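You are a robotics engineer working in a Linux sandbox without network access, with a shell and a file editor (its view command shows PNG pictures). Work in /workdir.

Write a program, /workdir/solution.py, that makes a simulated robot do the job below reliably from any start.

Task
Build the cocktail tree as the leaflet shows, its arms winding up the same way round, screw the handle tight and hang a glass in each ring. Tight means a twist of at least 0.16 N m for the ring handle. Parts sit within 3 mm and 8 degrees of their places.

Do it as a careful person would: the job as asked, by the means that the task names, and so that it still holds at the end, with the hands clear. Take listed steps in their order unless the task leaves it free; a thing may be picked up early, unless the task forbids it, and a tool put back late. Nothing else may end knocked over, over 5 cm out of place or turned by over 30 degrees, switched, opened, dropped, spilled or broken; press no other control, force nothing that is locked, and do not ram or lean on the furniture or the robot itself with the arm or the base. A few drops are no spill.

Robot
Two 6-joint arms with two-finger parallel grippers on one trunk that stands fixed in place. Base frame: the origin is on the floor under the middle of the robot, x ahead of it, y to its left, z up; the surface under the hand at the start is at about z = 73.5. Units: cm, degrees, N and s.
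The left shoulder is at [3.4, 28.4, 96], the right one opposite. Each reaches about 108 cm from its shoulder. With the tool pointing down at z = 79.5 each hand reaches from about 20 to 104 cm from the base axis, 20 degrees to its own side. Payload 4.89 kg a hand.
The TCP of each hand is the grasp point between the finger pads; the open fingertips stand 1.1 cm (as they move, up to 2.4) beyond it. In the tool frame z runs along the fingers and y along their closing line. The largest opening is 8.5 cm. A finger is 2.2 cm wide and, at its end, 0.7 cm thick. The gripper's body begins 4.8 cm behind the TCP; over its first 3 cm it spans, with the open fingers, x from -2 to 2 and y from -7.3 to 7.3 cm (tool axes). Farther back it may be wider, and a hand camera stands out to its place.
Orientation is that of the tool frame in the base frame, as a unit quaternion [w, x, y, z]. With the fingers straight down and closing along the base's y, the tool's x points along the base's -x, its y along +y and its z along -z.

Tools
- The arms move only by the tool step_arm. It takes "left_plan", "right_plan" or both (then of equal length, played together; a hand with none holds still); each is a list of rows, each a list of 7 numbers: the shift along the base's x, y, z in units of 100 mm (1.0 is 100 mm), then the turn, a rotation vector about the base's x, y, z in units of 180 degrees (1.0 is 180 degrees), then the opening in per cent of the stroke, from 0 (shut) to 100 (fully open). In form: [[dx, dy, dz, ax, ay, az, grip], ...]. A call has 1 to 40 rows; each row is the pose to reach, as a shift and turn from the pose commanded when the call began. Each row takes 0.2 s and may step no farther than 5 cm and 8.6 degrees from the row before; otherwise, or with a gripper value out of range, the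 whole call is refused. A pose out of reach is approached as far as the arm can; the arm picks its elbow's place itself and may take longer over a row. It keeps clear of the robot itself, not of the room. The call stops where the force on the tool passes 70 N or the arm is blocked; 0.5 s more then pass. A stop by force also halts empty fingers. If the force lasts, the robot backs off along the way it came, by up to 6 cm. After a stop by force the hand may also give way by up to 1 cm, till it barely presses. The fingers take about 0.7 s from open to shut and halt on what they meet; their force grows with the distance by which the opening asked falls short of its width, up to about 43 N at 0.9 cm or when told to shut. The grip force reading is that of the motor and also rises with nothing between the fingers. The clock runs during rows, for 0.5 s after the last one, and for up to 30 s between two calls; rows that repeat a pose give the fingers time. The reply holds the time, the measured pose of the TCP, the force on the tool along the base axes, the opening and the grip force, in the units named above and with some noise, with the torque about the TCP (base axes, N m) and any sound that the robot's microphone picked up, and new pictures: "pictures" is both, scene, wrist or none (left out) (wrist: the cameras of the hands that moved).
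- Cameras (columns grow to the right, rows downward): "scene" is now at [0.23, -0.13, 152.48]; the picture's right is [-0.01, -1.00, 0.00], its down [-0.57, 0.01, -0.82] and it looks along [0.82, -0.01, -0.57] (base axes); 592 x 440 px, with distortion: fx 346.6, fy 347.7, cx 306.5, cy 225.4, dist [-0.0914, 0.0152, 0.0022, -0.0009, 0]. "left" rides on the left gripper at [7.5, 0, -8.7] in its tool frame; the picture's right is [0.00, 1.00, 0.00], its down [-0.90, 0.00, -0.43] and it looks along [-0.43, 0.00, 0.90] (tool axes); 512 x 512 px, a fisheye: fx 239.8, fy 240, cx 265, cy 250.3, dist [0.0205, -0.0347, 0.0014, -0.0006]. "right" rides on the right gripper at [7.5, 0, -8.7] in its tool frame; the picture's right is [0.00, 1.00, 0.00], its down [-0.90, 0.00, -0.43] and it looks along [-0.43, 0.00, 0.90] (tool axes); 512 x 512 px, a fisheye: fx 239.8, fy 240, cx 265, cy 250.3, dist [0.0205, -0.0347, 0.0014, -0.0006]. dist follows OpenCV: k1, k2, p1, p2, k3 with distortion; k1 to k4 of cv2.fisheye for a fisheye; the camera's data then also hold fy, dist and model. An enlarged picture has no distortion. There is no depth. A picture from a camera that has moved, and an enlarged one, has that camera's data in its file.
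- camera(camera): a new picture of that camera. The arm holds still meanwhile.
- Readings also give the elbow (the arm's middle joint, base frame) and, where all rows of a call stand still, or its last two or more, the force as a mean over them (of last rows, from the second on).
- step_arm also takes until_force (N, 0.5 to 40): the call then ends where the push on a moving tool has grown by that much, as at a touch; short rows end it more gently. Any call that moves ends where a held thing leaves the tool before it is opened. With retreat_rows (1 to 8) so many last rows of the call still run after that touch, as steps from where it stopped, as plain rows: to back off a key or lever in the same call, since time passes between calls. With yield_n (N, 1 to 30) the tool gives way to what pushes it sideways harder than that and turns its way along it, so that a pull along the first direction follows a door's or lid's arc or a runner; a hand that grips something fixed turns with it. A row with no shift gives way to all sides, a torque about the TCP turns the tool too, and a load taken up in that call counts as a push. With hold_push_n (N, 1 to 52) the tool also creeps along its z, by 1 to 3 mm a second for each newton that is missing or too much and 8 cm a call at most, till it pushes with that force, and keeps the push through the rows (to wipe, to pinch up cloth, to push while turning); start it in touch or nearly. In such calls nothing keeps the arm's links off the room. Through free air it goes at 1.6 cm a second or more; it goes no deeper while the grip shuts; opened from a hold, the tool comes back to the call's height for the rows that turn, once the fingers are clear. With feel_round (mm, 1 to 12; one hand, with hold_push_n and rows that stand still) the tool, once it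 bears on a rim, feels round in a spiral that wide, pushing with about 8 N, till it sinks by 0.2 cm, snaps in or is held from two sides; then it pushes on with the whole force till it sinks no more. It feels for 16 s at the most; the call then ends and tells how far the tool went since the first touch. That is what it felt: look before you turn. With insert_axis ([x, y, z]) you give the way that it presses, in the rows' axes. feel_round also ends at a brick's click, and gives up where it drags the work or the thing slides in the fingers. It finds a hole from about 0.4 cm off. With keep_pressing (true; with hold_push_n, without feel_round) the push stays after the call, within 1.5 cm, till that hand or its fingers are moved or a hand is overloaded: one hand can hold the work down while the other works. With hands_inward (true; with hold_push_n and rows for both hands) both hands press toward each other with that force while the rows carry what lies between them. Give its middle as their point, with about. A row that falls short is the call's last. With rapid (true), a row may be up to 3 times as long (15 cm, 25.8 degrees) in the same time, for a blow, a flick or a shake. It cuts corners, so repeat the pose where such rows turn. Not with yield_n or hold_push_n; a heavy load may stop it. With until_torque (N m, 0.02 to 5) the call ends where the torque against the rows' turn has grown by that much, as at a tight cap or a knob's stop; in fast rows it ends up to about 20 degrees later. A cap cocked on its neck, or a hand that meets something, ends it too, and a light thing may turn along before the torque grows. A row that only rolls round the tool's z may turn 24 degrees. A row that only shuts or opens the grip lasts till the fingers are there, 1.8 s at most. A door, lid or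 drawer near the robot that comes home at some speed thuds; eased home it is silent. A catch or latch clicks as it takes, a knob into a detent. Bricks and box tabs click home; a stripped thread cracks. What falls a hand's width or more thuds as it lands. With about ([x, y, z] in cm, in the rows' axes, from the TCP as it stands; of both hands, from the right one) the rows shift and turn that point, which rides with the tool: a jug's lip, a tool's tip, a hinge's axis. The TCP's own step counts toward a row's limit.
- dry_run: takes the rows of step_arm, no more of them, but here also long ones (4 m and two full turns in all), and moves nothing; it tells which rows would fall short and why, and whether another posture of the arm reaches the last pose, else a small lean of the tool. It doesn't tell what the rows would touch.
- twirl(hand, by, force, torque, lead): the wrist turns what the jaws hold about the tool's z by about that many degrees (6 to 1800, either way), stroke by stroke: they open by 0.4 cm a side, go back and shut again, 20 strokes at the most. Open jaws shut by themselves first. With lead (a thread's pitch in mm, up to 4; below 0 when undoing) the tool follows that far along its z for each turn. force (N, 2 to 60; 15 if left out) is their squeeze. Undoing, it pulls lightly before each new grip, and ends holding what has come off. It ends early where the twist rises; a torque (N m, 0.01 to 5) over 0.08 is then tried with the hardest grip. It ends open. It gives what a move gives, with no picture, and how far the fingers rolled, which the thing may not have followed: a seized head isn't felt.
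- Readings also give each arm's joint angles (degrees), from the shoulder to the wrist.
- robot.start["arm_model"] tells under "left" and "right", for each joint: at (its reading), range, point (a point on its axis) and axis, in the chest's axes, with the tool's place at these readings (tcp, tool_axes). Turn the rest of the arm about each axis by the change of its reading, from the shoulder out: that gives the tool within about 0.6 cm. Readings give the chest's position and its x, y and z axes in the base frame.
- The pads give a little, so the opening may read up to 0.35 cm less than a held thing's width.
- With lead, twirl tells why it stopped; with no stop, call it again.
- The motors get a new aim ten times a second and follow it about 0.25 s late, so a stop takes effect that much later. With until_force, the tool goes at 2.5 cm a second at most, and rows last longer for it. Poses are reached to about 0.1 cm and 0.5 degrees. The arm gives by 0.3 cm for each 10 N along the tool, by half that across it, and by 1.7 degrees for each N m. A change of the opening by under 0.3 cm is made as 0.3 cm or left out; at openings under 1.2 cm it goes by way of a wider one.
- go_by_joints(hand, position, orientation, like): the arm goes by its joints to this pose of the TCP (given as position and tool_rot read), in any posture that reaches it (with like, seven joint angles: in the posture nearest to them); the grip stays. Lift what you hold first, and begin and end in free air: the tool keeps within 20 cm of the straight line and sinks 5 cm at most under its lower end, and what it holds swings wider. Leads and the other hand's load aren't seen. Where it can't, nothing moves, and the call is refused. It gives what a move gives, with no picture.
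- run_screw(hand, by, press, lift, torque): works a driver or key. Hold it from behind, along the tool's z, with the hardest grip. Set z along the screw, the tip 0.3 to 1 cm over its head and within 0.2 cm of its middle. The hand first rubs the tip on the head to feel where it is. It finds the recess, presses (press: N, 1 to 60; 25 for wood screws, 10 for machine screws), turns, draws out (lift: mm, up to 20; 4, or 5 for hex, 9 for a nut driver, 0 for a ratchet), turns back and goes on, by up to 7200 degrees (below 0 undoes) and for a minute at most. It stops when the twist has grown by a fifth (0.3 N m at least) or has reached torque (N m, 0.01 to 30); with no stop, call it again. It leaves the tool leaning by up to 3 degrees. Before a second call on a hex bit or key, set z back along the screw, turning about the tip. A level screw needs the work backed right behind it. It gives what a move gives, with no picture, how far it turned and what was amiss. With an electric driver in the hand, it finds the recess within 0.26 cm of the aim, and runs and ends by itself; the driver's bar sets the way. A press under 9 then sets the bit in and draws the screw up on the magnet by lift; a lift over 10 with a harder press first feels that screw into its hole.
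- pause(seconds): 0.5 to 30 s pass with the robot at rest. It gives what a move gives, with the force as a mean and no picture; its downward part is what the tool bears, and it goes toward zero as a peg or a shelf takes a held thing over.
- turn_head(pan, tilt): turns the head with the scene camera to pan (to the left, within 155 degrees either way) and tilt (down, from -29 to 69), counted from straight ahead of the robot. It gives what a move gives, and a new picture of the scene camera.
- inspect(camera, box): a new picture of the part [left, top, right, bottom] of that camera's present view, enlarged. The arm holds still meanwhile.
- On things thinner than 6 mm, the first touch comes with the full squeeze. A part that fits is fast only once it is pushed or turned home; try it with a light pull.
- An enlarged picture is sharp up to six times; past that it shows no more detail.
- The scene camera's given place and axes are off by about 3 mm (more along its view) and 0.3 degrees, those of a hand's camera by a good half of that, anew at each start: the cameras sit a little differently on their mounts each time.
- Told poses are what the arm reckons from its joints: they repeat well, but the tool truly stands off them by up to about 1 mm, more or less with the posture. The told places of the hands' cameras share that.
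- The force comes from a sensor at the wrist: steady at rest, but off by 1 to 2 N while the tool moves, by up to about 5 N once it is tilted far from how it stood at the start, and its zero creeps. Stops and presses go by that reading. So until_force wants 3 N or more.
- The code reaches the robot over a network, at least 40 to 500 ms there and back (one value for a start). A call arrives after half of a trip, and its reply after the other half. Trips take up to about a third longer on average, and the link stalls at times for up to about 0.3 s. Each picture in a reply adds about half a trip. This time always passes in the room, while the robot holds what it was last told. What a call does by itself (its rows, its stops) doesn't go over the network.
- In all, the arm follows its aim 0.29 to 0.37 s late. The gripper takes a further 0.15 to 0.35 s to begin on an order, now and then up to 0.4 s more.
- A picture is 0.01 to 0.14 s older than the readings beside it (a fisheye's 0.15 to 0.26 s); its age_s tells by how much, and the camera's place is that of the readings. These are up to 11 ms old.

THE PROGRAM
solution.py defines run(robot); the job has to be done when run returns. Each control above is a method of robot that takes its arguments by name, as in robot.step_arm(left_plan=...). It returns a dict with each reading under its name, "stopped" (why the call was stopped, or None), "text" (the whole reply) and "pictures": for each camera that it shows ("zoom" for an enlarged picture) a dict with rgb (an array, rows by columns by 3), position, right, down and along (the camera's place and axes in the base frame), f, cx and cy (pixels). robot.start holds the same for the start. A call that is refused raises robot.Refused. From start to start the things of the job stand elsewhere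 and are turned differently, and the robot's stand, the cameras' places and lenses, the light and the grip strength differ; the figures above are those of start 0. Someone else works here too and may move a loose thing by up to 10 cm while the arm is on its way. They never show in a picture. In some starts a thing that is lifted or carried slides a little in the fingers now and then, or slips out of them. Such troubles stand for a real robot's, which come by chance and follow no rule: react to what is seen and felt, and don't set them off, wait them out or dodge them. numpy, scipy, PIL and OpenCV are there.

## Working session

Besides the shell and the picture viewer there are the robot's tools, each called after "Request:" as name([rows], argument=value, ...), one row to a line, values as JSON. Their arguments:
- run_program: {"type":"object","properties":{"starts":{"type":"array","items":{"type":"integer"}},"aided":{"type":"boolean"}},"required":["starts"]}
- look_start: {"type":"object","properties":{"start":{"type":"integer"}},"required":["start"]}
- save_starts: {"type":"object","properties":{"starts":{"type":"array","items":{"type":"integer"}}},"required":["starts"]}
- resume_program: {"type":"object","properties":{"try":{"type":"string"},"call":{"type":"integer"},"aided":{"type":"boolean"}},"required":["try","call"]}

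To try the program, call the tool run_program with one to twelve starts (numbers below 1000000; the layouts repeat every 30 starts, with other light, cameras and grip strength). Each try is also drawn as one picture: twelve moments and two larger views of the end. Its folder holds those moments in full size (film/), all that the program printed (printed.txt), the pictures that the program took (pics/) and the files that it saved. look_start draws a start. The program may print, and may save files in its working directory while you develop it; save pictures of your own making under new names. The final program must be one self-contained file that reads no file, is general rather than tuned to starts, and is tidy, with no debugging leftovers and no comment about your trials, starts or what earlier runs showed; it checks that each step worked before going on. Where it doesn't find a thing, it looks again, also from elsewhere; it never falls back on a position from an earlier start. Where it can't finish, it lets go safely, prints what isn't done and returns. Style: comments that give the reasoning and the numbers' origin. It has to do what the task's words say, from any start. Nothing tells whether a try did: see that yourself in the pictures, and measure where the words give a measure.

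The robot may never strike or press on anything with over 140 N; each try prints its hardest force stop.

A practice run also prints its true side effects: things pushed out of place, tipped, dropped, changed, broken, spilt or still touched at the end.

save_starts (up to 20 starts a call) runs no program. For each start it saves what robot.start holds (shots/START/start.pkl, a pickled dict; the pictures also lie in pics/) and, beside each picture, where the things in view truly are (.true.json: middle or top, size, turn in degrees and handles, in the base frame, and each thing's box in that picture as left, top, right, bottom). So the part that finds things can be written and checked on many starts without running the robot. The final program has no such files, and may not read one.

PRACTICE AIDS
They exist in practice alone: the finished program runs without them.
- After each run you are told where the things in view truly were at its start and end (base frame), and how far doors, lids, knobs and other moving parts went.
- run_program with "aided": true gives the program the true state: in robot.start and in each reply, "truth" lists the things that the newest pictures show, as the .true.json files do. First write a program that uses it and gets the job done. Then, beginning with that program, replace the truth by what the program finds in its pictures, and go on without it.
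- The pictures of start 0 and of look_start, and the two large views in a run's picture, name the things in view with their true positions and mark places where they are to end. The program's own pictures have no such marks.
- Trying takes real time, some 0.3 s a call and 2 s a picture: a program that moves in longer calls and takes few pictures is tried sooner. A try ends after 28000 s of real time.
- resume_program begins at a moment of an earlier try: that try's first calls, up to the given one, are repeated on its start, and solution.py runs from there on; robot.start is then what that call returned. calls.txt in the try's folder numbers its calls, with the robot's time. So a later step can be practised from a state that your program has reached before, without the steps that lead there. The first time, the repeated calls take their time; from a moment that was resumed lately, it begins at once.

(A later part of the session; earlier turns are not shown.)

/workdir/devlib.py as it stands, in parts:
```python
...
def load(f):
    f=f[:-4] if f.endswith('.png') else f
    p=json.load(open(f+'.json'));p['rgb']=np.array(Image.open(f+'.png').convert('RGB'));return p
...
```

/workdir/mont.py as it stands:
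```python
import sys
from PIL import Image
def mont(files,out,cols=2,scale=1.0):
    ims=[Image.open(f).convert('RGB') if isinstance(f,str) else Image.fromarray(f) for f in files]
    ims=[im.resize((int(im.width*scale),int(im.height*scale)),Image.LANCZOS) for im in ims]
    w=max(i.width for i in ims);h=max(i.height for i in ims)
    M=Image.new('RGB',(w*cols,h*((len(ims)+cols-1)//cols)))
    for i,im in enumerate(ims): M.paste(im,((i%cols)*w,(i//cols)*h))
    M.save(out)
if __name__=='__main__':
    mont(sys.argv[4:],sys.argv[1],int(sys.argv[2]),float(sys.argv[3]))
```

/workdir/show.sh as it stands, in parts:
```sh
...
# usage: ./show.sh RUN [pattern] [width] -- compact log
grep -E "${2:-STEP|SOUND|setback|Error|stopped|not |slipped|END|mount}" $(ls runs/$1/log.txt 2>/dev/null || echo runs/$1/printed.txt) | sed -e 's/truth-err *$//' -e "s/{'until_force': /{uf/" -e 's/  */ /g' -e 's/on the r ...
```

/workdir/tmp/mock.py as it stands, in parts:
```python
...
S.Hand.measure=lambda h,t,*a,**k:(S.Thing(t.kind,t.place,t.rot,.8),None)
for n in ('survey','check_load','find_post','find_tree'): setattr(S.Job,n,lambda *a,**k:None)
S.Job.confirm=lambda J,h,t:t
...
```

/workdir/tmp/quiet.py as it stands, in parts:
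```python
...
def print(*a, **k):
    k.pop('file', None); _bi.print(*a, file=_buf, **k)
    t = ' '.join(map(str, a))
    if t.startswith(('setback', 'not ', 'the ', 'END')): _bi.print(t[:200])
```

Request:
run_program(starts=[45,46,47,48,49,50,51,52])

```text
start 45: the program ran to its end; ended at 243 s after 121 calls; force stops 0; side effects: none; picture: runs/032_start45/film.png
truly, at the start (base frame, cm): long sleeve middle [90.3, -4.5, 78.1], turned -90.0 degrees; ring arm middle [90.8, 27.2, 75.4], turned 90.0 degrees; cordial glass middle [90.8, -18.0, 79.4], turned -90.0 degrees; short spacer middle [82.8, -4.0, 74.9], turned -90.0 degrees; ring arm middle [81.8, 27.2, 75.4], turned 90.0 degrees; cordial glass middle [90.8, -28.0, 79.4], turned -90.0 degrees; short spacer middle [75.8, -4.0, 74.9], turned -90.0 degrees; ring arm middle [72.8, 27.2, 75.4], turned 90.0 degrees; cordial glass middle [81.3, -18.5, 79.4], turned -90.0 degrees; short spacer middle [75.8, -10.5, 74.9], turned -90.0 degrees; ring arm middle [87.8, 42.2, 75.4], turned 90.0 degrees; cordial glass middle [81.3, -28.5, 79.4], turned -90.0 degrees; short spacer middle [82.8, -10.5, 74.9], turned -90.0 degrees; ring arm middle [78.8, 42.2, 75.4], turned 90.0 degrees; cordial glass middle [72.3, -23.0, 79.4], turned -90.0 degrees; top collar middle [90.3, -11.0, 74.8], turned -90.0 degrees
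truly, at the end (base frame, cm): long sleeve middle [84.5, -6.4, 75.9], turned -66.0 degrees; ring arm middle [90.8, 27.2, 75.4], turned 90.0 degrees; cordial glass middle [90.8, -18.0, 79.4], turned -90.0 degrees; short spacer middle [82.7, -3.7, 74.9], turned -89.0 degrees; ring arm middle [81.8, 27.2, 75.4], turned 90.0 degrees; cordial glass middle [90.8, -28.0, 79.4], turned -90.0 degrees; short spacer middle [75.8, -4.0, 74.9], turned -90.0 degrees; ring arm middle [72.8, 27.2, 75.4], turned 90.0 degrees; cordial glass middle [81.3, -18.5, 79.4], turned -90.0 degrees; short spacer middle [75.8, -10.5, 74.9], turned -90.0 degrees; ring arm middle [87.8, 42.2, 75.4], turned 90.0 degrees; cordial glass middle [81.3, -28.5, 79.4], turned -90.0 degrees; short spacer middle [82.4, -13.0, 74.9], turned -107.0 degrees; ring arm middle [78.8, 42.2, 75.4], turned 90.0 degrees; cordial glass middle [72.6, -24.2, 79.4], turned -90.0 degrees; top collar middle [90.3, -11.0, 74.8], turned -90.0 degrees
setback: the right hand was stopped: stopped in row 7 (right hand): the held thing left the tool; the commanded pose is now the measured one
the long sleeve has slipped out of the fingers
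setback: there is no long sleeve that a hand can bring to its place
setback: there is no long sleeve that a hand can bring to its place
setback: there is no long sleeve that a hand can bring to its place
setback: there is no long sleeve that a hand can bring to its place
setback: there is no long sleeve that a hand can bring to its place
setback: there is no long sleeve that a hand can bring to its place
setback: there is no long sleeve that a hand can bring to its place
not done: put on a long sleeve; put on a ring arm; put on a short spacer; put on a ring arm; put on a short spacer; put on a ring arm; put on a short spacer; put on a ring arm; put on a short spacer; 
END calls 121 clock 188 real 378

start 46: the program ran to its end; ended at 959 s after 404 calls; force stops 0; side effects: none; picture: runs/032_start46/film.png
truly, at the start (base frame, cm): long sleeve middle [90.3, -4.5, 78.1], turned -90.0 degrees; ring arm middle [90.8, 27.2, 75.4], turned 90.0 degrees; cordial glass middle [90.8, -18.0, 79.4], turned -90.0 degrees; short spacer middle [82.8, -4.0, 74.9], turned -90.0 degrees; ring arm middle [81.8, 27.2, 75.4], turned 90.0 degrees; cordial glass middle [90.8, -28.0, 79.4], turned -90.0 degrees; short spacer middle [75.8, -4.0, 74.9], turned -90.0 degrees; ring arm middle [72.8, 27.2, 75.4], turned 90.0 degrees; cordial glass middle [81.3, -18.5, 79.4], turned -90.0 degrees; short spacer middle [75.8, -10.5, 74.9], turned -90.0 degrees; ring arm middle [87.8, 42.2, 75.4], turned 90.0 degrees; cordial glass middle [81.3, -28.5, 79.4], turned -90.0 degrees; short spacer middle [82.8, -10.5, 74.9], turned -90.0 degrees; ring arm middle [78.8, 42.2, 75.4], turned 90.0 degrees; cordial glass middle [72.3, -23.0, 79.4], turned -90.0 degrees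; top collar middle [90.3, -11.0, 74.8], turned -90.0 degrees
truly, at the end (base frame, cm): long sleeve middle [83.7, 10.8, 80.8], turned -86.0 degrees; ring arm middle [87.1, 7.6, 91.5], turned -44.0 degrees; cordial glass middle [79.9, 3.1, 86.0], turned -72.0 degrees; short spacer middle [83.7, 10.9, 87.0], turned -90.0 degrees; ring arm middle [79.0, 11.5, 85.5], turned 172.0 degrees; cordial glass middle [75.3, 12.1, 83.0], turned -30.0 degrees; short spacer middle [83.7, 10.8, 93.0], turned -93.0 degrees; ring arm middle [83.0, 15.5, 97.5], turned 98.0 degrees; cordial glass middle [82.5, 19.2, 95.0], turned -67.0 degrees; short spacer middle [83.7, 10.8, 90.0], turned -74.0 degrees; ring arm middle [81.6, 6.6, 88.5], turned -116.0 degrees; cordial glass middle [89.8, 4.9, 89.0], turned 26.0 degrees; short spacer middle [83.7, 10.8, 96.0], turned -87.0 degrees; ring arm middle [87.9, 12.9, 94.5], turned 26.0 degrees; cordial glass middle [91.3, 14.6, 92.0], turned -59.0 degrees; top collar middle [83.7, 10.8, 98.9], turned 20.0 degrees
the tree is built, its handle is tight and all five glasses hang
END calls 404 clock 959 real 2190

start 47: the program ran to its end; ended at 975 s after 424 calls; force stops 0; side effects: none; picture: runs/032_start47/film.png
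truly, at the start (base frame, cm): long sleeve middle [90.3, -4.5, 78.1], turned -90.0 degrees; ring arm middle [90.8, 27.2, 75.4], turned 90.0 degrees; cordial glass middle [90.8, -18.0, 79.4], turned -90.0 degrees; short spacer middle [82.8, -4.0, 74.9], turned -90.0 degrees; ring arm middle [81.8, 27.2, 75.4], turned 90.0 degrees; cordial glass middle [90.8, -28.0, 79.4], turned -90.0 degrees; short spacer middle [75.8, -4.0, 74.9], turned -90.0 degrees; ring arm middle [72.8, 27.2, 75.4], turned 90.0 degrees; cordial glass middle [81.3, -18.5, 79.4], turned -90.0 degrees; short spacer middle [75.8, -10.5, 74.9], turned -90.0 degrees; ring arm middle [87.8, 42.2, 75.4], turned 90.0 degrees; cordial glass middle [81.3, -28.5, 79.4], turned -90.0 degrees; short spacer middle [82.8, -10.5, 74.9], turned -90.0 degrees; ring arm middle [78.8, 42.2, 75.4], turned 90.0 degrees; cordial glass middle [72.3, -23.0, 79.4], turned -90.0 degrees; top collar middle [90.3, -11.0, 74.8], turned -90.0 degrees
truly, at the end (base frame, cm): long sleeve middle [83.5, 10.9, 80.8], turned -83.0 degrees; ring arm middle [87.3, 8.0, 91.5], turned -38.0 degrees; cordial glass middle [80.5, 2.9, 86.0], turned -73.0 degrees; short spacer middle [83.5, 10.9, 87.0], turned -86.0 degrees; ring arm middle [82.4, 15.4, 97.5], turned 104.0 degrees; cordial glass middle [75.1, 11.3, 83.0], turned -47.0 degrees; short spacer middle [83.5, 10.9, 96.0], turned -87.0 degrees; ring arm middle [78.8, 11.1, 85.5], turned 177.0 degrees; cordial glass middle [90.6, 15.4, 92.0], turned -97.0 degrees; short spacer middle [83.6, 10.8, 93.0], turned -62.0 degrees; ring arm middle [81.8, 6.4, 88.5], turned -111.0 degrees; cordial glass middle [90.2, 5.7, 89.0], turned 36.0 degrees; short spacer middle [83.5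, 10.8, 90.0], turned -82.0 degrees; ring arm middle [87.5, 13.4, 94.5], turned 33.0 degrees; cordial glass middle [81.5, 19.0, 95.0], turned -60.0 degrees; top collar middle [83.5, 10.8, 98.9], turned 13.0 degrees
setback: the left hand was stopped: stopped in row 5 (left hand): the held thing left the tool; the commanded pose is now the measured one
the ring arm has slipped out of the fingers
the tree is built, its handle is tight and all five glasses hang
END calls 424 clock 975 real 2074

start 48: the program ran to its end; ended at 1198 s after 532 calls; force stops 0; side effects: none; picture: runs/032_start48/film.png
truly, at the start (base frame, cm): long sleeve middle [90.3, -4.5, 78.1], turned -90.0 degrees; ring arm middle [90.8, 27.2, 75.4], turned 90.0 degrees; cordial glass middle [90.8, -18.0, 79.4], turned -90.0 degrees; short spacer middle [82.8, -4.0, 74.9], turned -90.0 degrees; ring arm middle [81.8, 27.2, 75.4], turned 90.0 degrees; cordial glass middle [90.8, -28.0, 79.4], turned -90.0 degrees; short spacer middle [75.8, -4.0, 74.9], turned -90.0 degrees; ring arm middle [72.8, 27.2, 75.4], turned 90.0 degrees; cordial glass middle [81.3, -18.5, 79.4], turned -90.0 degrees; short spacer middle [75.8, -10.5, 74.9], turned -90.0 degrees; ring arm middle [87.8, 42.2, 75.4], turned 90.0 degrees; cordial glass middle [81.3, -28.5, 79.4], turned -90.0 degrees; short spacer middle [82.8, -10.5, 74.9], turned -90.0 degrees; ring arm middle [78.8, 42.2, 75.4], turned 90.0 degrees; cordial glass middle [72.3, -23.0, 79.4], turned -90.0 degrees; top collar middle [90.3, -11.0, 74.8], turned -90.0 degrees
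truly, at the end (base frame, cm): long sleeve middle [83.7, 10.6, 80.8], turned -80.0 degrees; ring arm middle [87.4, 7.7, 91.5], turned -38.0 degrees; cordial glass middle [75.1, 10.9, 83.0], turned -68.0 degrees; short spacer middle [83.6, 10.6, 87.0], turned -85.0 degrees; ring arm middle [78.9, 10.8, 85.5], turned 178.0 degrees; cordial glass middle [107.9, -19.5, 75.8], turned -13.0 degrees; short spacer middle [83.7, 10.6, 96.0], turned -83.0 degrees; ring arm middle [82.4, 15.2, 97.5], turned 104.0 degrees; cordial glass middle [90.3, 5.4, 89.0], turned -138.0 degrees; short spacer middle [83.6, 10.6, 93.0], turned -62.0 degrees; ring arm middle [82.0, 6.2, 88.5], turned -110.0 degrees; cordial glass middle [80.7, 2.6, 86.0], turned -71.0 degrees; short spacer middle [83.7, 10.6, 90.0], turned -82.0 degrees; ring arm middle [87.6, 13.1, 94.5], turned 33.0 degrees; cordial glass middle [90.8, 15.2, 92.0], turned -60.0 degrees; top collar middle [83.6, 10.5, 98.9], turned 27.0 degrees
setback: the right hand was stopped: stopped in row 7 (right hand): the held thing left the tool; the commanded pose is now the measured one
the glass has slipped out of the fingers
setback: the right hand was stopped: stopped in row 6 (right hand): the held thing left the tool; the commanded pose is now the measured one
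the glass has slipped out of the fingers
setback: the fingers missed the glass
setback: the fingers missed the glass
setback: the fingers missed the glass
setback: there is no glass that a hand can bring to its place
setback: there is no glass that a hand can bring to its place
setback: there is no glass that a hand can bring to its place
setback: there is no glass that a hand can bring to its place
setback: there is no glass that a hand can bring to its place
setback: there is no glass that a hand can bring to its place
setback: there is no glass that a hand can bring to its place
setback: there is no glass that a hand can bring to its place
not done: hang a glass; clear the hands
END calls 532 clock 1138 real 2798

start 49: the program ran to its end; ended at 972 s after 420 calls; force stops 0; side effects: none; picture: runs/032_start49/film.png
truly, at the start (base frame, cm): long sleeve middle [90.3, -4.5, 78.1], turned -90.0 degrees; ring arm middle [90.8, 27.2, 75.4], turned 90.0 degrees; cordial glass middle [90.8, -18.0, 79.4], turned -90.0 degrees; short spacer middle [82.8, -4.0, 74.9], turned -90.0 degrees; ring arm middle [81.8, 27.2, 75.4], turned 90.0 degrees; cordial glass middle [90.8, -28.0, 79.4], turned -90.0 degrees; short spacer middle [75.8, -4.0, 74.9], turned -90.0 degrees; ring arm middle [72.8, 27.2, 75.4], turned 90.0 degrees; cordial glass middle [81.3, -18.5, 79.4], turned -90.0 degrees; short spacer middle [75.8, -10.5, 74.9], turned -90.0 degrees; ring arm middle [87.8, 42.2, 75.4], turned 90.0 degrees; cordial glass middle [81.3, -28.5, 79.4], turned -90.0 degrees; short spacer middle [82.8, -10.5, 74.9], turned -90.0 degrees; ring arm middle [78.8, 42.2, 75.4], turned 90.0 degrees; cordial glass middle [72.3, -23.0, 79.4], turned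 -90.0 degrees; top collar middle [90.3, -11.0, 74.8], turned -90.0 degrees
truly, at the end (base frame, cm): long sleeve middle [83.7, 10.6, 80.8], turned -79.0 degrees; ring arm middle [87.4, 7.8, 91.5], turned -37.0 degrees; cordial glass middle [80.9, 2.6, 86.0], turned -73.0 degrees; short spacer middle [83.7, 10.5, 87.0], turned -84.0 degrees; ring arm middle [78.9, 10.6, 85.5], turned 179.0 degrees; cordial glass middle [75.2, 10.7, 83.0], turned -47.0 degrees; short spacer middle [83.7, 10.6, 93.0], turned -84.0 degrees; ring arm middle [82.3, 15.2, 97.5], turned 106.0 degrees; cordial glass middle [90.7, 15.5, 92.0], turned -94.0 degrees; short spacer middle [83.7, 10.6, 90.0], turned -66.0 degrees; ring arm middle [82.1, 6.1, 88.5], turned -109.0 degrees; cordial glass middle [90.4, 5.5, 89.0], turned 37.0 degrees; short spacer middle [83.7, 10.6, 96.0], turned -79.0 degrees; ring arm middle [87.5, 13.3, 94.5], turned 35.0 degrees; cordial glass middle [81.3, 18.8, 95.0], turned -60.0 degrees; top collar middle [83.7, 10.7, 98.9], turned 20.0 degrees
the tree is built, its handle is tight and all five glasses hang
END calls 420 clock 972 real 2206

start 50: the program ran to its end; ended at 994 s after 434 calls; force stops 0; side effects: none; picture: runs/032_start50/film.png
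truly, at the start (base frame, cm): long sleeve middle [90.3, -4.5, 78.1], turned -90.0 degrees; ring arm middle [90.8, 27.2, 75.4], turned 90.0 degrees; cordial glass middle [90.8, -18.0, 79.4], turned -90.0 degrees; short spacer middle [82.8, -4.0, 74.9], turned -90.0 degrees; ring arm middle [81.8, 27.2, 75.4], turned 90.0 degrees; cordial glass middle [90.8, -28.0, 79.4], turned -90.0 degrees; short spacer middle [75.8, -4.0, 74.9], turned -90.0 degrees; ring arm middle [72.8, 27.2, 75.4], turned 90.0 degrees; cordial glass middle [81.3, -18.5, 79.4], turned -90.0 degrees; short spacer middle [75.8, -10.5, 74.9], turned -90.0 degrees; ring arm middle [87.8, 42.2, 75.4], turned 90.0 degrees; cordial glass middle [81.3, -28.5, 79.4], turned -90.0 degrees; short spacer middle [82.8, -10.5, 74.9], turned -90.0 degrees; ring arm middle [78.8, 42.2, 75.4], turned 90.0 degrees; cordial glass middle [72.3, -23.0, 79.4], turned -90.0 degrees; top collar middle [90.3, -11.0, 74.8], turned -90.0 degrees
truly, at the end (base frame, cm): long sleeve middle [83.4, 10.6, 80.8], turned -79.0 degrees; ring arm middle [87.2, 7.8, 91.5], turned -37.0 degrees; cordial glass middle [80.7, 2.6, 86.0], turned -72.0 degrees; short spacer middle [83.4, 10.6, 87.0], turned -83.0 degrees; ring arm middle [78.7, 10.7, 85.5], turned 180.0 degrees; cordial glass middle [75.0, 10.7, 83.0], turned -60.0 degrees; short spacer middle [83.4, 10.6, 93.0], turned -85.0 degrees; ring arm middle [82.1, 15.1, 97.5], turned 106.0 degrees; cordial glass middle [90.2, 5.5, 89.0], turned -77.0 degrees; short spacer middle [83.5, 10.6, 90.0], turned -67.0 degrees; ring arm middle [81.9, 6.2, 88.5], turned -109.0 degrees; cordial glass middle [81.0, 18.8, 95.0], turned 12.0 degrees; short spacer middle [83.4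, 10.6, 96.0], turned -79.0 degrees; ring arm middle [87.3, 13.4, 94.5], turned 36.0 degrees; cordial glass middle [90.3, 15.5, 92.0], turned -61.0 degrees; top collar middle [83.4, 10.6, 98.9], turned -45.0 degrees
setback: the glass is not as it was
the tree is built, its handle is tight and all five glasses hang
END calls 434 clock 994 real 2282

start 51: the program ran to its end; ended at 1022 s after 414 calls; force stops 0; side effects: none; picture: runs/032_start51/film.png
truly, at the start (base frame, cm): long sleeve middle [90.3, -4.5, 78.1], turned -90.0 degrees; ring arm middle [90.8, 27.2, 75.4], turned 90.0 degrees; cordial glass middle [90.8, -18.0, 79.4], turned -90.0 degrees; short spacer middle [82.8, -4.0, 74.9], turned -90.0 degrees; ring arm middle [81.8, 27.2, 75.4], turned 90.0 degrees; cordial glass middle [90.8, -28.0, 79.4], turned -90.0 degrees; short spacer middle [75.8, -4.0, 74.9], turned -90.0 degrees; ring arm middle [72.8, 27.2, 75.4], turned 90.0 degrees; cordial glass middle [81.3, -18.5, 79.4], turned -90.0 degrees; short spacer middle [75.8, -10.5, 74.9], turned -90.0 degrees; ring arm middle [87.8, 42.2, 75.4], turned 90.0 degrees; cordial glass middle [81.3, -28.5, 79.4], turned -90.0 degrees; short spacer middle [82.8, -10.5, 74.9], turned -90.0 degrees; ring arm middle [78.8, 42.2, 75.4], turned 90.0 degrees; cordial glass middle [72.3, -23.0, 79.4], turned -90.0 degrees; top collar middle [90.3, -11.0, 74.8], turned -90.0 degrees
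truly, at the end (base frame, cm): long sleeve middle [83.6, 10.6, 80.8], turned -83.0 degrees; ring arm middle [87.3, 7.6, 91.5], turned -40.0 degrees; cordial glass middle [80.6, 2.7, 86.0], turned -72.0 degrees; short spacer middle [83.6, 10.6, 87.0], turned -88.0 degrees; ring arm middle [79.0, 11.1, 85.5], turned 175.0 degrees; cordial glass middle [75.2, 11.4, 83.0], turned -54.0 degrees; short spacer middle [83.7, 10.6, 93.0], turned -87.0 degrees; ring arm middle [82.9, 15.3, 97.5], turned 100.0 degrees; cordial glass middle [90.8, 15.0, 92.0], turned -103.0 degrees; short spacer middle [83.7, 10.7, 90.0], turned -70.0 degrees; ring arm middle [81.9, 6.2, 88.5], turned -112.0 degrees; cordial glass middle [90.2, 5.1, 89.0], turned 40.0 degrees; short spacer middle [83.7, 10.7, 96.0], turned -83.0 degrees; ring arm middle [87.7, 13.1, 94.5], turned 31.0 degrees; cordial glass middle [82.2, 19.0, 95.0], turned -63.0 degrees; top collar middle [83.7, 10.6, 98.9], turned 21.0 degrees
the tree is built, its handle is tight and all five glasses hang
END calls 414 clock 1022 real 2424

start 52: the program ran to its end; ended at 941 s after 406 calls; force stops 0; side effects: none; picture: runs/032_start52/film.png
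truly, at the start (base frame, cm): long sleeve middle [90.3, -4.5, 78.1], turned -90.0 degrees; ring arm middle [90.8, 27.2, 75.4], turned 90.0 degrees; cordial glass middle [90.8, -18.0, 79.4], turned -90.0 degrees; short spacer middle [82.8, -4.0, 74.9], turned -90.0 degrees; ring arm middle [81.8, 27.2, 75.4], turned 90.0 degrees; cordial glass middle [90.8, -28.0, 79.4], turned -90.0 degrees; short spacer middle [75.8, -4.0, 74.9], turned -90.0 degrees; ring arm middle [72.8, 27.2, 75.4], turned 90.0 degrees; cordial glass middle [81.3, -18.5, 79.4], turned -90.0 degrees; short spacer middle [75.8, -10.5, 74.9], turned -90.0 degrees; ring arm middle [87.8, 42.2, 75.4], turned 90.0 degrees; cordial glass middle [81.3, -28.5, 79.4], turned -90.0 degrees; short spacer middle [82.8, -10.5, 74.9], turned -90.0 degrees; ring arm middle [78.8, 42.2, 75.4], turned 90.0 degrees; cordial glass middle [72.3, -23.0, 79.4], turned -90.0 degrees; top collar middle [90.3, -11.0, 74.8], turned -90.0 degrees
truly, at the end (base frame, cm): long sleeve middle [83.4, 10.9, 80.8], turned -82.0 degrees; ring arm middle [87.1, 7.9, 91.5], turned -38.0 degrees; cordial glass middle [80.5, 2.8, 86.0], turned -72.0 degrees; short spacer middle [83.3, 10.8, 87.0], turned -86.0 degrees; ring arm middle [78.7, 11.0, 85.5], turned 177.0 degrees; cordial glass middle [74.9, 11.2, 83.0], turned -35.0 degrees; short spacer middle [83.4, 10.7, 96.0], turned -87.0 degrees; ring arm middle [82.2, 15.4, 97.5], turned 104.0 degrees; cordial glass middle [90.6, 15.3, 92.0], turned -103.0 degrees; short spacer middle [83.4, 10.7, 93.0], turned -61.0 degrees; ring arm middle [81.8, 6.3, 88.5], turned -109.0 degrees; cordial glass middle [90.0, 5.6, 89.0], turned 36.0 degrees; short spacer middle [83.4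, 10.8, 90.0], turned -82.0 degrees; ring arm middle [87.4, 13.3, 94.5], turned 32.0 degrees; cordial glass middle [81.3, 19.1, 95.0], turned -60.0 degrees; top collar middle [83.3, 10.7, 98.9], turned 20.0 degrees
the tree is built, its handle is tight and all five glasses hang
END calls 406 clock 941 real 2175
```

```bash
cd /workdir; sed -n '/STEP 5/,$p' runs/032_start45/log.txt | cut -c1-220 | sed -e 's/  */ /g' | head -40
```

```text
STEP 5 thread long sleeve [call 45, clock 115, real 142]
 c47 l [ 48. 56.01 103.99 -0. 0. ] n28 e[ 0.03 -0.04 0.04] F[-0.1 0.6 0.3] T[-0.1 -0.01 0. ] w3.72/0 
 c50 STOCK 3.8s kept 17 (min 0.55) new: 
 TAKE right long sleeve [90.41 -4.49 74.33] -> long sleeve [83.74 10.67 76.98] lean -52 yaw 156->528 gap 3.0
 c51 r [ 89.35 -4.02 86.63 156. -52. ] n30 e[0.02 0.05 0.02] F[ 2.2 2.7 -0.6] T[-0.23 0.17 -0.39] w5.43/0 
 c52 SEE long sleeve [90.16 -4.46 74.33] yaw 0.0 tilt 0.0 score 0.99 moved [-0.24 0.03 0. ] -0.0 truth-err 
 c53 r [ 89.1 -3.99 81.73 156. -52. ] n9 {'until_force': 4.0} e[0.01 0.01 0.01] F[ 2.8 2.8 -0.6] T[-0.26 0.22 -0.43] w5.43/0 
 c54 r [ 89.1 -3.99 81.73 156. -52. ] n2 e[0.02 0.04 0.01] F[ 2.6 2.5 -0.7] T[-0.19 0.17 -0.37] w3.12/38 
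 c55 r [ 89.1 -3.99 86.63 156. -52. ] n7 e[ 0.02 0.04 -0.04] F[ 2.5 2.7 -1.2] T[-0.24 0.11 -0.38] w0.00/29 stopped in row 7 (right hand): the held thing left the tool; the commanded pose is now the measured 
setback: the right hand was stopped: stopped in row 7 (right hand): the held thing left the tool; the commanded pose is now the measured one
 c56 r [ 89.12 -3.95 86.59 155.74 -52.33] n2 e[0.01 0. 0.01] F[ 2.3 2.6 -1.3] T[-0.25 0.1 -0.37] w0.00/30 
the long sleeve has slipped out of the fingers
 c57 r [ 89.12 -3.95 86.59 155.74 -52.33] n2 e[0.01 0. 0.01] F[ 2.3 2.7 -1.1] T[-0.25 0.12 -0.38] w5.40/0 
 c58 r [ 84.51 -1.86 91. 155.74 -52.33] n3 e[-0.02 -0.07 -0.09] F[ 3.1 2.7 -1.1] T[-0.25 0.18 -0.42] w5.40/0 
 c59 r [ 48. -55.99 103.99 0. 0. ] n30 e[-0.04 0.03 -0.01] F[0.1 0.6 0.2] T[-0.08 -0.01 -0.02] w5.40/0 
 c60 SEE tree [83.56 10.87 74.33] yaw 180.0 score 0.78 was [83.74 10.67 74.33] 180.0 1.3s
 c63 STOCK 8.7s kept 15 (min 0.55) new: spa(82.4,-13.0,-0|0.70) Fsle(82.1,-7.4,-156|0.72)
 c66 STOCK 7.4s kept 17 (min 0.56) new: 
 TAKE right glass [ 72.27 -23.14 74.33] -> glass [ 72.4 -24.23 74.33] lean 0 yaw -0->0 gap 3.0
 c67 r [ 72.27 -23.14 88.84 -0. 0. ] n16 e[0.04 0. 0.04] F[-0.2 0.2 0. ] T[-0.04 -0.05 -0.02] w7.59/0 
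 c68 SEE glass [ 72.17 -22.96 74.33] yaw -0.0 tilt 0.0 score 0.82 moved [-0.11 0.18 0. ] -0.0 truth-err 
 c69 r [ 72.17 -22.96 84.24 -0. 0. ] n9 {'until_force': 4.0} e[-0.05 -0.01 0.02] F[-0.2 0.2 0.4] T[-0.04 -0.05 0.01] w7.59/0 
 c70 r [ 72.17 -22.96 84.24 -0. 0. ] n2 e[-0.05 -0.01 0.05] F[-0.2 0.2 0.6] T[-0.02 -0.04 0.02] w5.40/36 
 c71 r [ 72.17 -22.96 88.84 -0. 0. ] n6 e[-0.02 0. -0.02] F[-0.1 0.2 -1.1] T[-0.03 -0.04 -0.01] w5.40/36 
 c72 r [ 72.35 -24.23 88.89 0. 0.11] n4 e[-0.01 -0. -0.01] F[-0.1 0.6 -0.8] T[-0.09 -0.04 0. ] w5.40/36 
 c73 r [ 72.35 -24.23 83.79 0. 0.11] n7 {'until_force': 4.0} e[0.02 0.01 0.52] F[0.2 0.1 0.9] T[-0.07 -0.03 -0.01] w5.40/36 stopped in row 7 (right hand): FORCE; on the row's line, as far along as the tool got
 c74 r [ 72.37 -24.22 84.31 -0.11 0.11] n2 e[0. 0. 0.] F[0.1 0.1 0.4] T[-0.04 -0.01 0. ] w7.56/0 
 c75 r [ 72.36 -24.21 90.91 -0.11 0.11] n3 e[ 0.02 -0.04 0.01] F[ 0. 0.2 -0.6] T[-0.02 -0.03 -0.03] w7.56/0 
 c76 r [ 48. -55.99 103.99 0. 0. ] n16 e[-0.06 0.04 0.03] F[ 0.2 0.4 -0.3] T[-0.07 0. -0.03] w7.56/0 
 c79 STOCK 3.8s kept 17 (min 0.51) new: 
setback: there is no long sleeve that a hand can bring to its place
 c80 SEE tree [83.56 10.87 74.33] yaw 180.0 score 0.78 was [83.74 10.67 74.33] 180.0 3.8s
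 c83 STOCK 6.6s kept 17 (min 0.51) new: 
 c86 STOCK 5.2s kept 17 (min 0.51) new: 
setback: there is no long sleeve that a hand can bring to its place
 c87 SEE tree [83.56 10.87 74.33] yaw 180.0 score 0.78 was [83.74 10.67 74.33] 180.0 4.4s
 c90 STOCK 4.8s kept 17 (min 0.51) new: 
 c93 STOCK 4.6s kept 17 (min 0.51) new: 
setback: there is no long sleeve that a hand can bring to its place
 c94 SEE tree [83.56 10.87 74.33] yaw 180.0 score 0.78 was [83.74 10.67 74.33] 180.0 5.1s
```

```bash
cd /workdir && sed -n '/STEP 18/,$p' runs/032_start48/log.txt | grep -E "STEP|STOCK|TAKE|SEE (glass|fallen)|UPSET|setback|slipped|SOUND|not seen|left the tool|w[0-4]\.[0-9]+/" | sed -e 's/  */ /g' -e 's/truth-err *$//' | cut -c1-190 | head -90
```

```text
STEP 18 hang_glass ring arm [call 320, clock 772, real 2018]
 c323 STOCK 9.5s kept 5 (min 0.56) new: 
 TAKE right glass [ 91.12 -28.57 74.36] -> glass [74.9 10.73 77.96] lean 15 yaw 312->354 gap 2.0
 c325 SEE glass [ 90.76 -28.11 74.36] yaw 0.0 tilt 0.0 score 0.78 moved [-0.36 0.46 0. ] 0.0 
 SOUND ['heard: thud']
 c329 r [74.87 10.73 96.67 -6. 14.67] n33 e[ 11.94 -34.66 2.58] F[ 0. 1.4 -0.5] T[-0.18 -0.02 -0.05] w4.20/0 stopped in row 7 (right hand): the held thing left the tool; the commanded pose i
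setback: the right hand was stopped: stopped in row 7 (right hand): the held thing left the tool; the commanded pose is now the measured one
 c330 r [ 86.81 -23.93 99.25 -45.62 14.01] n2 e[0. 0.02 0. ] F[-0.2 1.3 -0.4] T[-0.16 -0.05 -0.05] w4.55/0 
the glass has slipped out of the fingers
 c353 STOCK 86.5s kept 4 (min 0.58) new: Fgla(103.9,14.0,-171|0.53)
 c356 STOCK 35.7s kept 5 (min 0.53) new: 
 TAKE right glass [ 91.25 -18.42 74.36] -> glass [74.9 10.73 77.96] lean 15 yaw 348->12 gap 2.0
 c358 SEE glass [ 90.76 -18.12 74.36] yaw 0.0 tilt 0.0 score 0.76 moved [-0.49 0.3 0. ] 0.0 
 c363 SEE glass [74.8 10.52 86.55] yaw 23.6 tilt 0.1 score 0.80 moved [-0.14 -0.11 0.04] -0.0 
 c369 SEE glass [74.78 10.6 78.08] yaw 0.0 tilt 0.8 score 0.74 moved [-0.08 0.02 -0.01] 0.0 
STEP 19 hang_glass ring arm [call 369, clock 906, real 2247]
 c373 STOCK 13.0s kept 3 (min 0.57) new: Fgla(94.9,-23.6,-1|0.53)
 TAKE right glass [ 81.48 -29.1 74.36] -> glass [80.71 2.6 80.96] lean 15 yaw 84->108 gap 2.0
 c375 SEE glass [ 81.27 -28.65 74.36] yaw 0.0 tilt 0.0 score 0.78 moved [-0.22 0.44 0. ] 0.0 
 c378 r [ 81.26 -28.72 89.09 84. 15. ] n6 e[ 0.03 0.02 -0.01] F[0.1 0. 0.1] T[0.01 0.01 0.02] w4.20/0 stopped in row 6 (right hand): the held thing left the tool; the commanded pose is now t
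setback: the right hand was stopped: stopped in row 6 (right hand): the held thing left the tool; the commanded pose is now the measured one
 c379 r [ 81.29 -28.7 89.08 84.09 15.15] n2 e[0. 0. 0.01] F[-0.4 -0.1 0. ] T[-0.02 -0.09 -0.01] w4.51/0 
the glass has slipped out of the fingers
 c386 STOCK 7.0s kept 4 (min 0.57) new: 
 c389 STOCK 2.1s kept 4 (min 0.58) new: 
 TAKE right glass [ 81.45 -29.05 74.36] -> glass [80.71 2.6 80.96] lean 15 yaw 84->108 gap 2.0
 c391 SEE glass [ 81.26 -28.59 74.36] yaw 0.0 tilt 0.0 score 0.77 moved [-0.19 0.46 0. ] 0.0 
 c396 SEE glass [80.66 2.53 89.6 ] yaw 24.0 tilt 0.3 score 0.74 moved [-0.02 -0.07 0.07] -0.0 
 c402 SEE glass [80.79 2.38 80.95] yaw -0.0 tilt 0.2 score 0.71 moved [ 0.03 0. -0.15] -0.0 
STEP 20 hang_glass ring arm [call 402, clock 977, real 2360]
 c406 STOCK 2.2s kept 3 (min 0.56) new: 
 TAKE right glass [ 81.49 -18.94 74.36] -> glass [90.24 5.61 83.96] lean 45 yaw 60->78 gap 1.8
 c408 SEE glass [ 81.25 -18.68 74.36] yaw 0.0 tilt 0.0 score 0.80 moved [-0.24 0.26 -0. ] 0.0 
setback: the fingers missed the glass
 c417 STOCK 7.9s kept 3 (min 0.57) new: 
 c420 STOCK 3.0s kept 3 (min 0.57) new: 
 TAKE right glass [ 81.27 -18.74 74.36] -> glass [90.24 5.61 83.96] lean 45 yaw 60->78 gap 1.8
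 c422 SEE glass [ 81.03 -18.44 74.36] yaw 0.0 tilt 0.0 score 0.82 moved [-0.24 0.3 -0. ] 0.0 
setback: the fingers missed the glass
 c431 STOCK 7.7s kept 3 (min 0.57) new: 
 c434 STOCK 2.9s kept 3 (min 0.57) new: 
 TAKE right glass [ 81.05 -18.69 74.36] -> glass [90.24 5.61 83.96] lean 45 yaw 60->78 gap 1.8
 c436 SEE glass [ 80.79 -18.45 74.36] yaw 0.0 tilt 0.0 score 0.81 moved [-0.26 0.25 -0. ] 0.0 
setback: the fingers missed the glass
 c445 STOCK 6.9s kept 3 (min 0.57) new: 
 c448 STOCK 2.3s kept 3 (min 0.58) new: 
 TAKE right glass [ 80.84 -18.42 74.36] -> glass [90.24 5.61 83.96] lean 45 yaw 126->78 gap 1.8
 c450 SEE glass [ 80.6 -18.14 74.36] yaw -0.0 tilt 0.0 score 0.67 moved [-0.24 0.28 0. ] -0.0 
 c455 SEE glass [90.33 5.86 92.47] yaw -47.9 tilt 0.4 score 0.62 moved [ 0.05 0.2 -0.04] -0.0 
 c462 SEE glass [90.22 5.23 83.96] yaw 0.0 tilt 0.5 score 0.75 moved [-0.06 -0.14 -0.09] 0.0 
STEP 21 hang_glass ring arm [call 462, clock 1088, real 2601]
 c466 STOCK 13.4s kept 1 (min 0.64) new: Fgla(108.2,-15.8,74|0.57)
 TAKE left glass [ 72.31 -23.5 74.36] -> glass [90.32 15.6 86.96] lean 30 yaw 246->276 gap 1.5
 c468 SEE glass [ 72.2 -23.14 74.36] yaw 0.0 tilt 0.0 score 0.76 moved [-0.11 0.36 0. ] -0.0 
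 c473 SEE glass [90.27 15.66 95.58] yaw 30.1 tilt 0.2 score 0.72 moved [-0.12 -0.02 0.06] 0.0 
 c479 SEE glass [90.68 15.06 86.99] yaw -0.0 tilt 0.2 score 0.72 moved [ 0.04 -0.06 -0.1 ] -0.0 
STEP 22 hang_glass ring arm [call 479, clock 1134, real 2674]
 c483 STOCK 2.5s kept 1 (min 0.57) new: 
setback: there is no glass that a hand can bring to its place
 c487 STOCK 6.8s kept 1 (min 0.58) new: 
 c490 STOCK 2.2s kept 1 (min 0.56) new: 
setback: there is no glass that a hand can bring to its place
 c494 STOCK 7.4s kept 1 (min 0.58) new: 
 c497 STOCK 2.5s kept 1 (min 0.59) new: 
setback: there is no glass that a hand can bring to its place
 c501 STOCK 6.6s kept 1 (min 0.58) new: 
 c504 STOCK 2.4s kept 1 (min 0.58) new: 
setback: there is no glass that a hand can bring to its place
 c508 STOCK 7.1s kept 1 (min 0.56) new: 
 c511 STOCK 2.1s kept 1 (min 0.57) new: 
setback: there is no glass that a hand can bring to its place
 c515 STOCK 6.8s kept 1 (min 0.57) new: 
 c518 STOCK 2.0s kept 1 (min 0.56) new: 
setback: there is no glass that a hand can bring to its place
 c522 STOCK 6.6s kept 1 (min 0.58) new: 
 c525 STOCK 1.9s kept 1 (min 0.57) new: 
setback: there is no glass that a hand can bring to its place
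 c529 STOCK 6.4s kept 1 (min 0.58) new: 
 c532 STOCK 2.1s kept 1 (min 0.59) new: 
setback: there is no glass that a hand can bring to its place
STEP 23 clear_hands [call 532, clock 1138, real 2798]
```

```bash
cd /workdir && sed -n '/STEP 20/,/STEP 21/p' runs/032_start48/log.txt | sed -e 's/  */ /g' -e 's/truth-err *$//' | cut -c1-150 | grep -E "^ c4(09|10|11|23|24|37|38|51|52|53) "; ls runs/032_start48/pics | grep png | tail -62 | head -30 | tr '\n' ' '; ls runs/032_start45/pics | grep png | tail -4
```

```text
 c409 r [ 80.93 -19.24 84.46 60. 45. ] n9 {'until_force': 4.0} e[-0.01 -0.01 0.01] F[-1.9 3.2 1.2] T[-0.38 -0.16 -0.26] w7.63/0 
 c410 r [ 80.93 -19.24 84.46 60. 45. ] n2 e[ 0.04 -0.07 0.24] F[-2.1 3.6 5.3] T[-0.58 -0.48 -0.31] w6.07/22 
 c411 r [ 80.93 -19.24 84.46 60. 45. ] n2 e[-0.02 0.03 -0.24] F[-1.9 3.1 1.3] T[-0.4 -0.15 -0.26] w7.68/0 
 c423 r [ 80.71 -19. 84.46 60. 45. ] n9 {'until_force': 4.0} e[ 0. -0. 0.02] F[-1.9 3.2 1.6] T[-0.43 -0.16 -0.26] w7.68/0 
 c424 r [ 80.71 -19. 84.46 60. 45. ] n2 e[ 0.03 -0. 0.31] F[-3.6 4. 6.3] T[-0.54 -0.41 -0.34] w5.96/23 
 c437 r [ 80.47 -19. 84.46 60. 45. ] n9 {'until_force': 4.0} e[ 0.04 -0.06 -0.02] F[-2.1 3.3 1.4] T[-0.42 -0.16 -0.29] w7.59/0 
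 c438 r [ 80.47 -19. 84.46 60. 45. ] n2 e[0.03 0.05 0.22] F[-3.2 4. 5.9] T[-0.52 -0.39 -0.29] w5.92/23 
 c451 r [ 80.98 -18.66 84.46 126. 45. ] n9 {'until_force': 4.0} e[ 0. 0.02 -0. ] F[-2.2 -0.9 0.1] T[ 0.04 -0.3 -0.17] w7.59/0 
 c452 r [ 80.98 -18.66 84.46 126. 45. ] n2 e[0. 0.02 0.02] F[-2.1 -0.8 0.1] T[ 0.06 -0.27 -0.15] w5.19/23 
 c453 r [ 80.98 -18.66 89.06 126. 45. ] n6 e[-0.02 0.02 -0.09] F[-2.2 -0.8 -2. ] T[ 0.15 -0.19 -0.17] w5.19/22 
506_zoom.png 507_zoom.png 514_zoom.png 516_zoom.png 517_zoom.png 518_zoom.png 520_zoom.png 525_zoom.png 526_zoom.png 531_zoom.png 533_zoom.png 534_zoom.png 535_zoom.png 536_zoom.png 537_zoom.png 539_zoom.png 540_zoom.png 541_zoom.png 542_zoom.png 543_zoom.png 544_zoom.png 545_zoom.png 546_zoom.png 547_zoom.png 548_zoom.png 549_zoom.png 550_zoom.png 551_zoom.png 552_zoom.png 553_zoom.png 143_zoom.png
144_zoom.png
145_zoom.png
146_zoom.png
```

View /workdir/runs/032_start48/film.png

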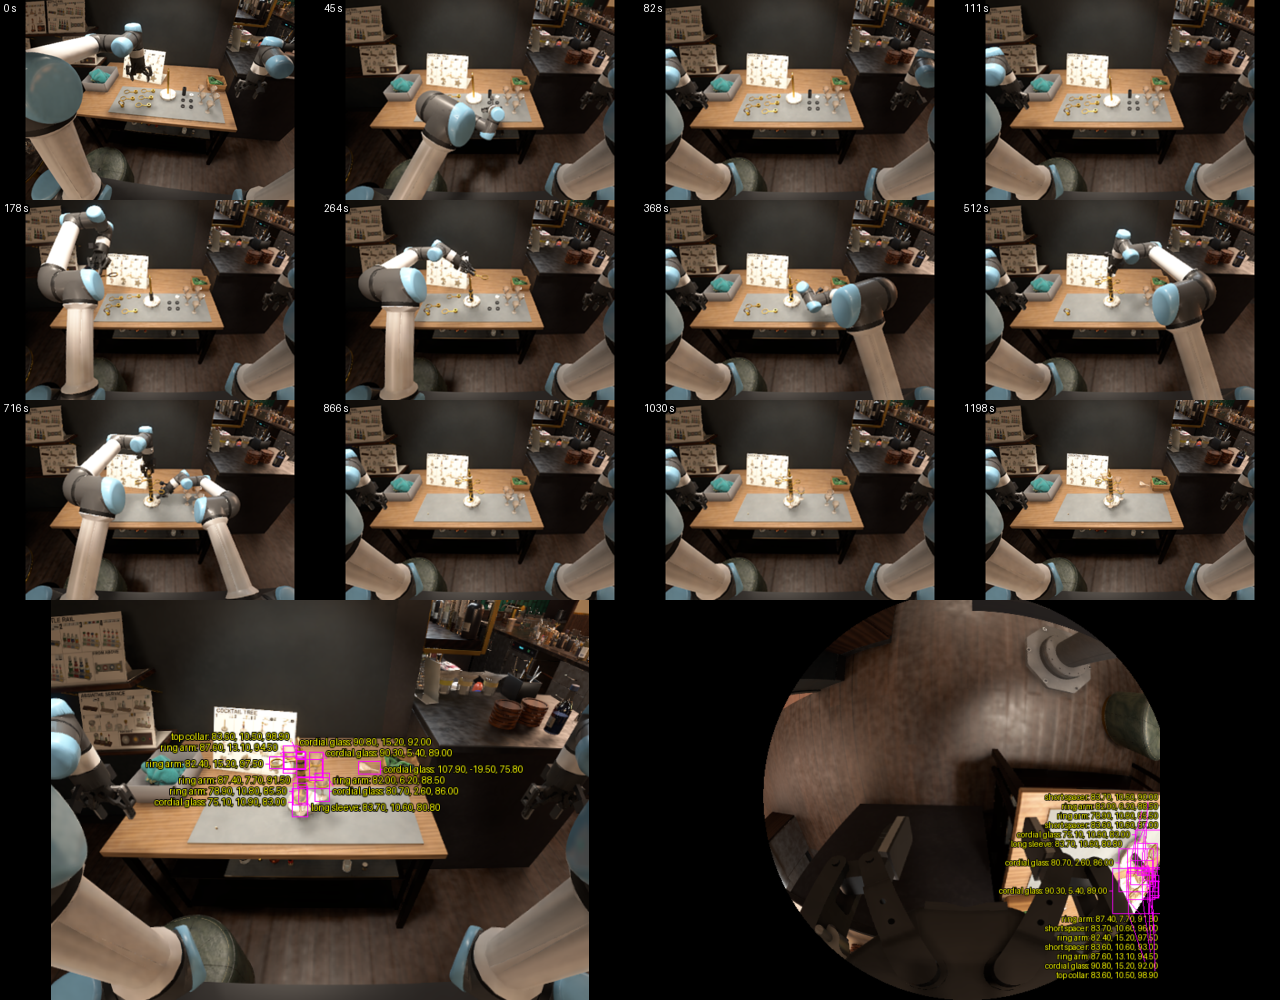

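```bash
cd /workdir && python3 - <<'E'
import glob,json,numpy as np
fs=sorted(glob.glob('runs/032_start48/pics/*_zoom.json'))
for f in fs:
    n=int(f.split('/')[-1][:3]); d=json.load(open(f))
    if 395<n<530 and d['position'][2]>140 and d['cx']<0: print(n,end=' ')
print()
for f in fs:
    n=int(f.split('/')[-1][:3]); d=json.load(open(f))
    if 385<n<520 and d['position'][2]<140: print(n,np.round(d['position']).astype(int).tolist(),end='; ')
E
```

```text
401 419 433 436 454 465 468 479 483 494 497 516 
386 [62, 31, 119]; 387 [62, 31, 119]; 388 [62, 31, 119]; 389 [62, 31, 119]; 390 [62, 31, 119]; 391 [62, 31, 119]; 394 [62, -13, 119]; 395 [62, -13, 119]; 396 [62, -13, 119]; 397 [62, -13, 119]; 398 [62, -13, 119]; 399 [62, -13, 119]; 406 [82, -17, 96]; 411 [65, 9, 103]; 412 [65, 9, 103]; 417 [64, 8, 101]; 424 [80, -39, 96]; 440 [80, -39, 96]; 445 [84, -7, 106]; 446 [84, -7, 106]; 452 [84, -8, 104]; 458 [75, -30, 90]; 472 [75, -29, 90]; 487 [75, -29, 90]; 501 [88, -28, 90]; 506 [88, -6, 103]; 507 [88, -6, 103]; 514 [87, -11, 100]; 
```

```bash
cd /workdir && P=runs/032_start48/pics; python3 mont.py tmp/m.png 3 0.85 $P/401_zoom.png $P/419_zoom.png $P/454_zoom.png $P/458_zoom.png $P/472_zoom.png $P/516_zoom.png
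```

```text
(no output)
```

View /workdir/tmp/m.png

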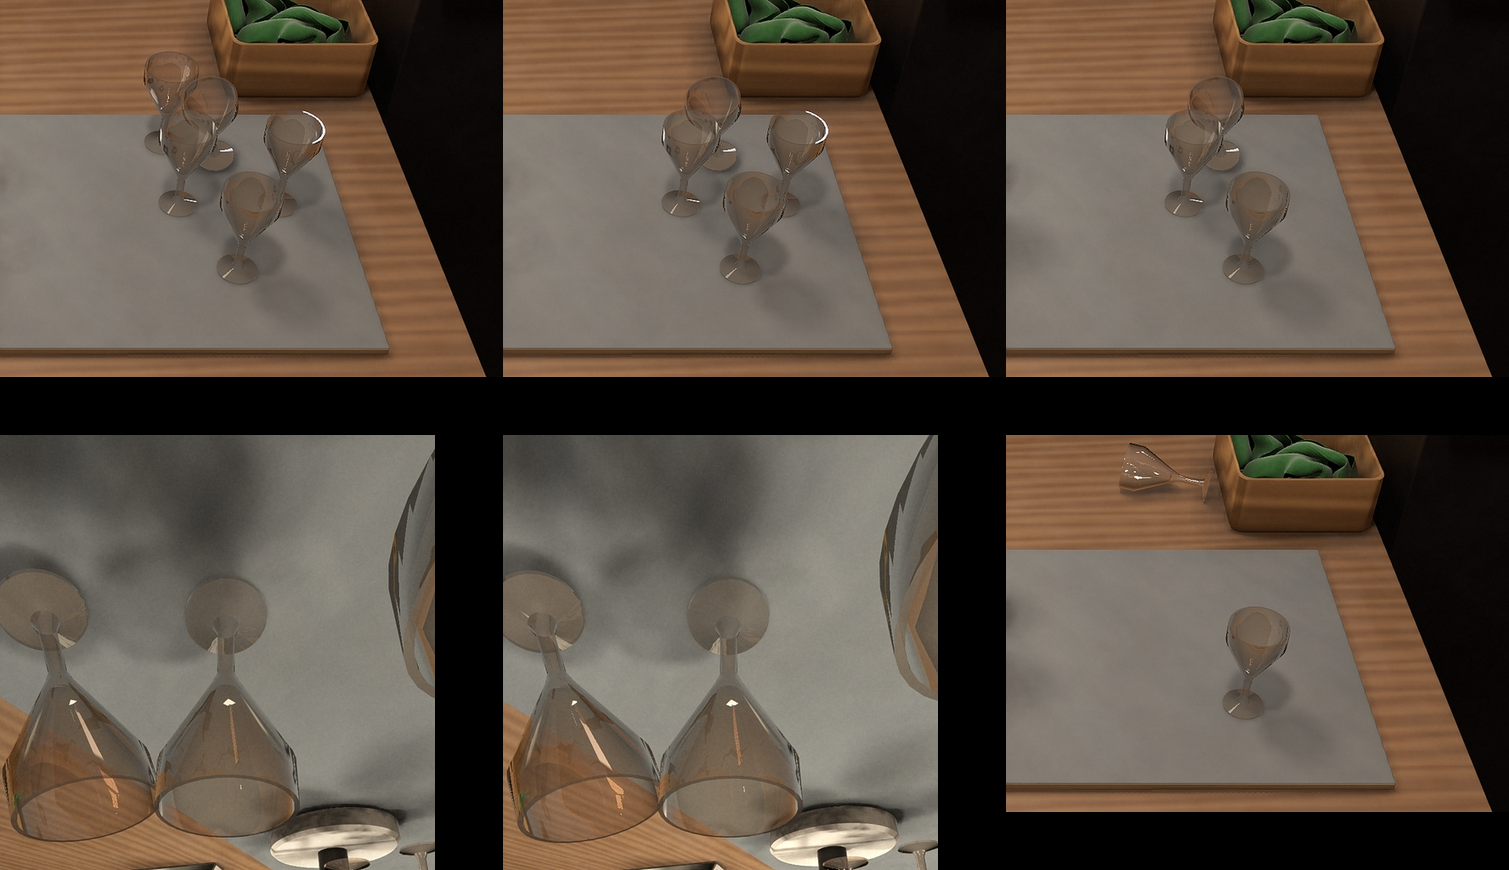

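```bash
cd /workdir && cat tmp/m1.py; cat tmp/m2.py; P=runs/032_start45/pics; python3 mont.py tmp/m.png 2 1.0 $P/144_zoom.png $P/145_zoom.png; sed -i "s/for n in ('survey','check_load'/for n in ('survey','check_load'/" tmp/mock.py; ls runs/032_start45/ck*
```

```text
import sys;sys.path.insert(0,'/workdir/tmp')
import mock;from mock import *
half=int(sys.argv[1])
glasses=[t for t in load_job('runs/025_start35/ck_354.pkl').loose]
n=0
for g in glasses:
  for d in range(0,360,30):
    n+=1
    if n%2!=half: continue
    J=load_job('runs/025_start35/ck_425.pkl');J.loose=[g]
    new=push(J,g,d,9.5,True)
    if not new: continue
    t=time.time();r=finish(J)
    print(g.place[:2],d,r,' | '.join(LOG),'%.0fs'%(time.time()-t),flush=True)
import sys;sys.path.insert(0,'/workdir/tmp')
import mock;from mock import *
mock.ROUTES=False
half=int(sys.argv[1]);rng=np.random.default_rng(int(sys.argv[2])*2+half)
names=sys.argv[3].split(',')
base=None
while True:
    J=load_job('runs/025_start35/ck_046.pkl')
    c=[t for t in J.loose if t.kind.name.split()[-1] in names]
    g=c[rng.integers(len(c))];d=rng.integers(360);dist=rng.uniform(5,10)
    new=push(J,g,d,dist,g.kind in (S.GLASS,S.SLEEVE,S.HANDLE) and rng.random()<.7)
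    if not new: continue
    t=time.time();r=finish(J,lambda J:not any(x.kind.standing is g.kind for x in J.loose))
    print(new.kind.name,g.place[:2],d,'%.1f'%dist,new.place[:2],r,' | '.join(l for l in LOG if '>' in l or 'UNR' in l or 'slow' in l or ' g0.' in l),'%.0fs'%(time.time()-t),flush=True)
runs/032_start45/ck_007.pkl
runs/032_start45/ck_022.pkl
runs/032_start45/ck_035.pkl
runs/032_start45/ck_045.pkl
runs/032_start45/ck_121.pkl
```

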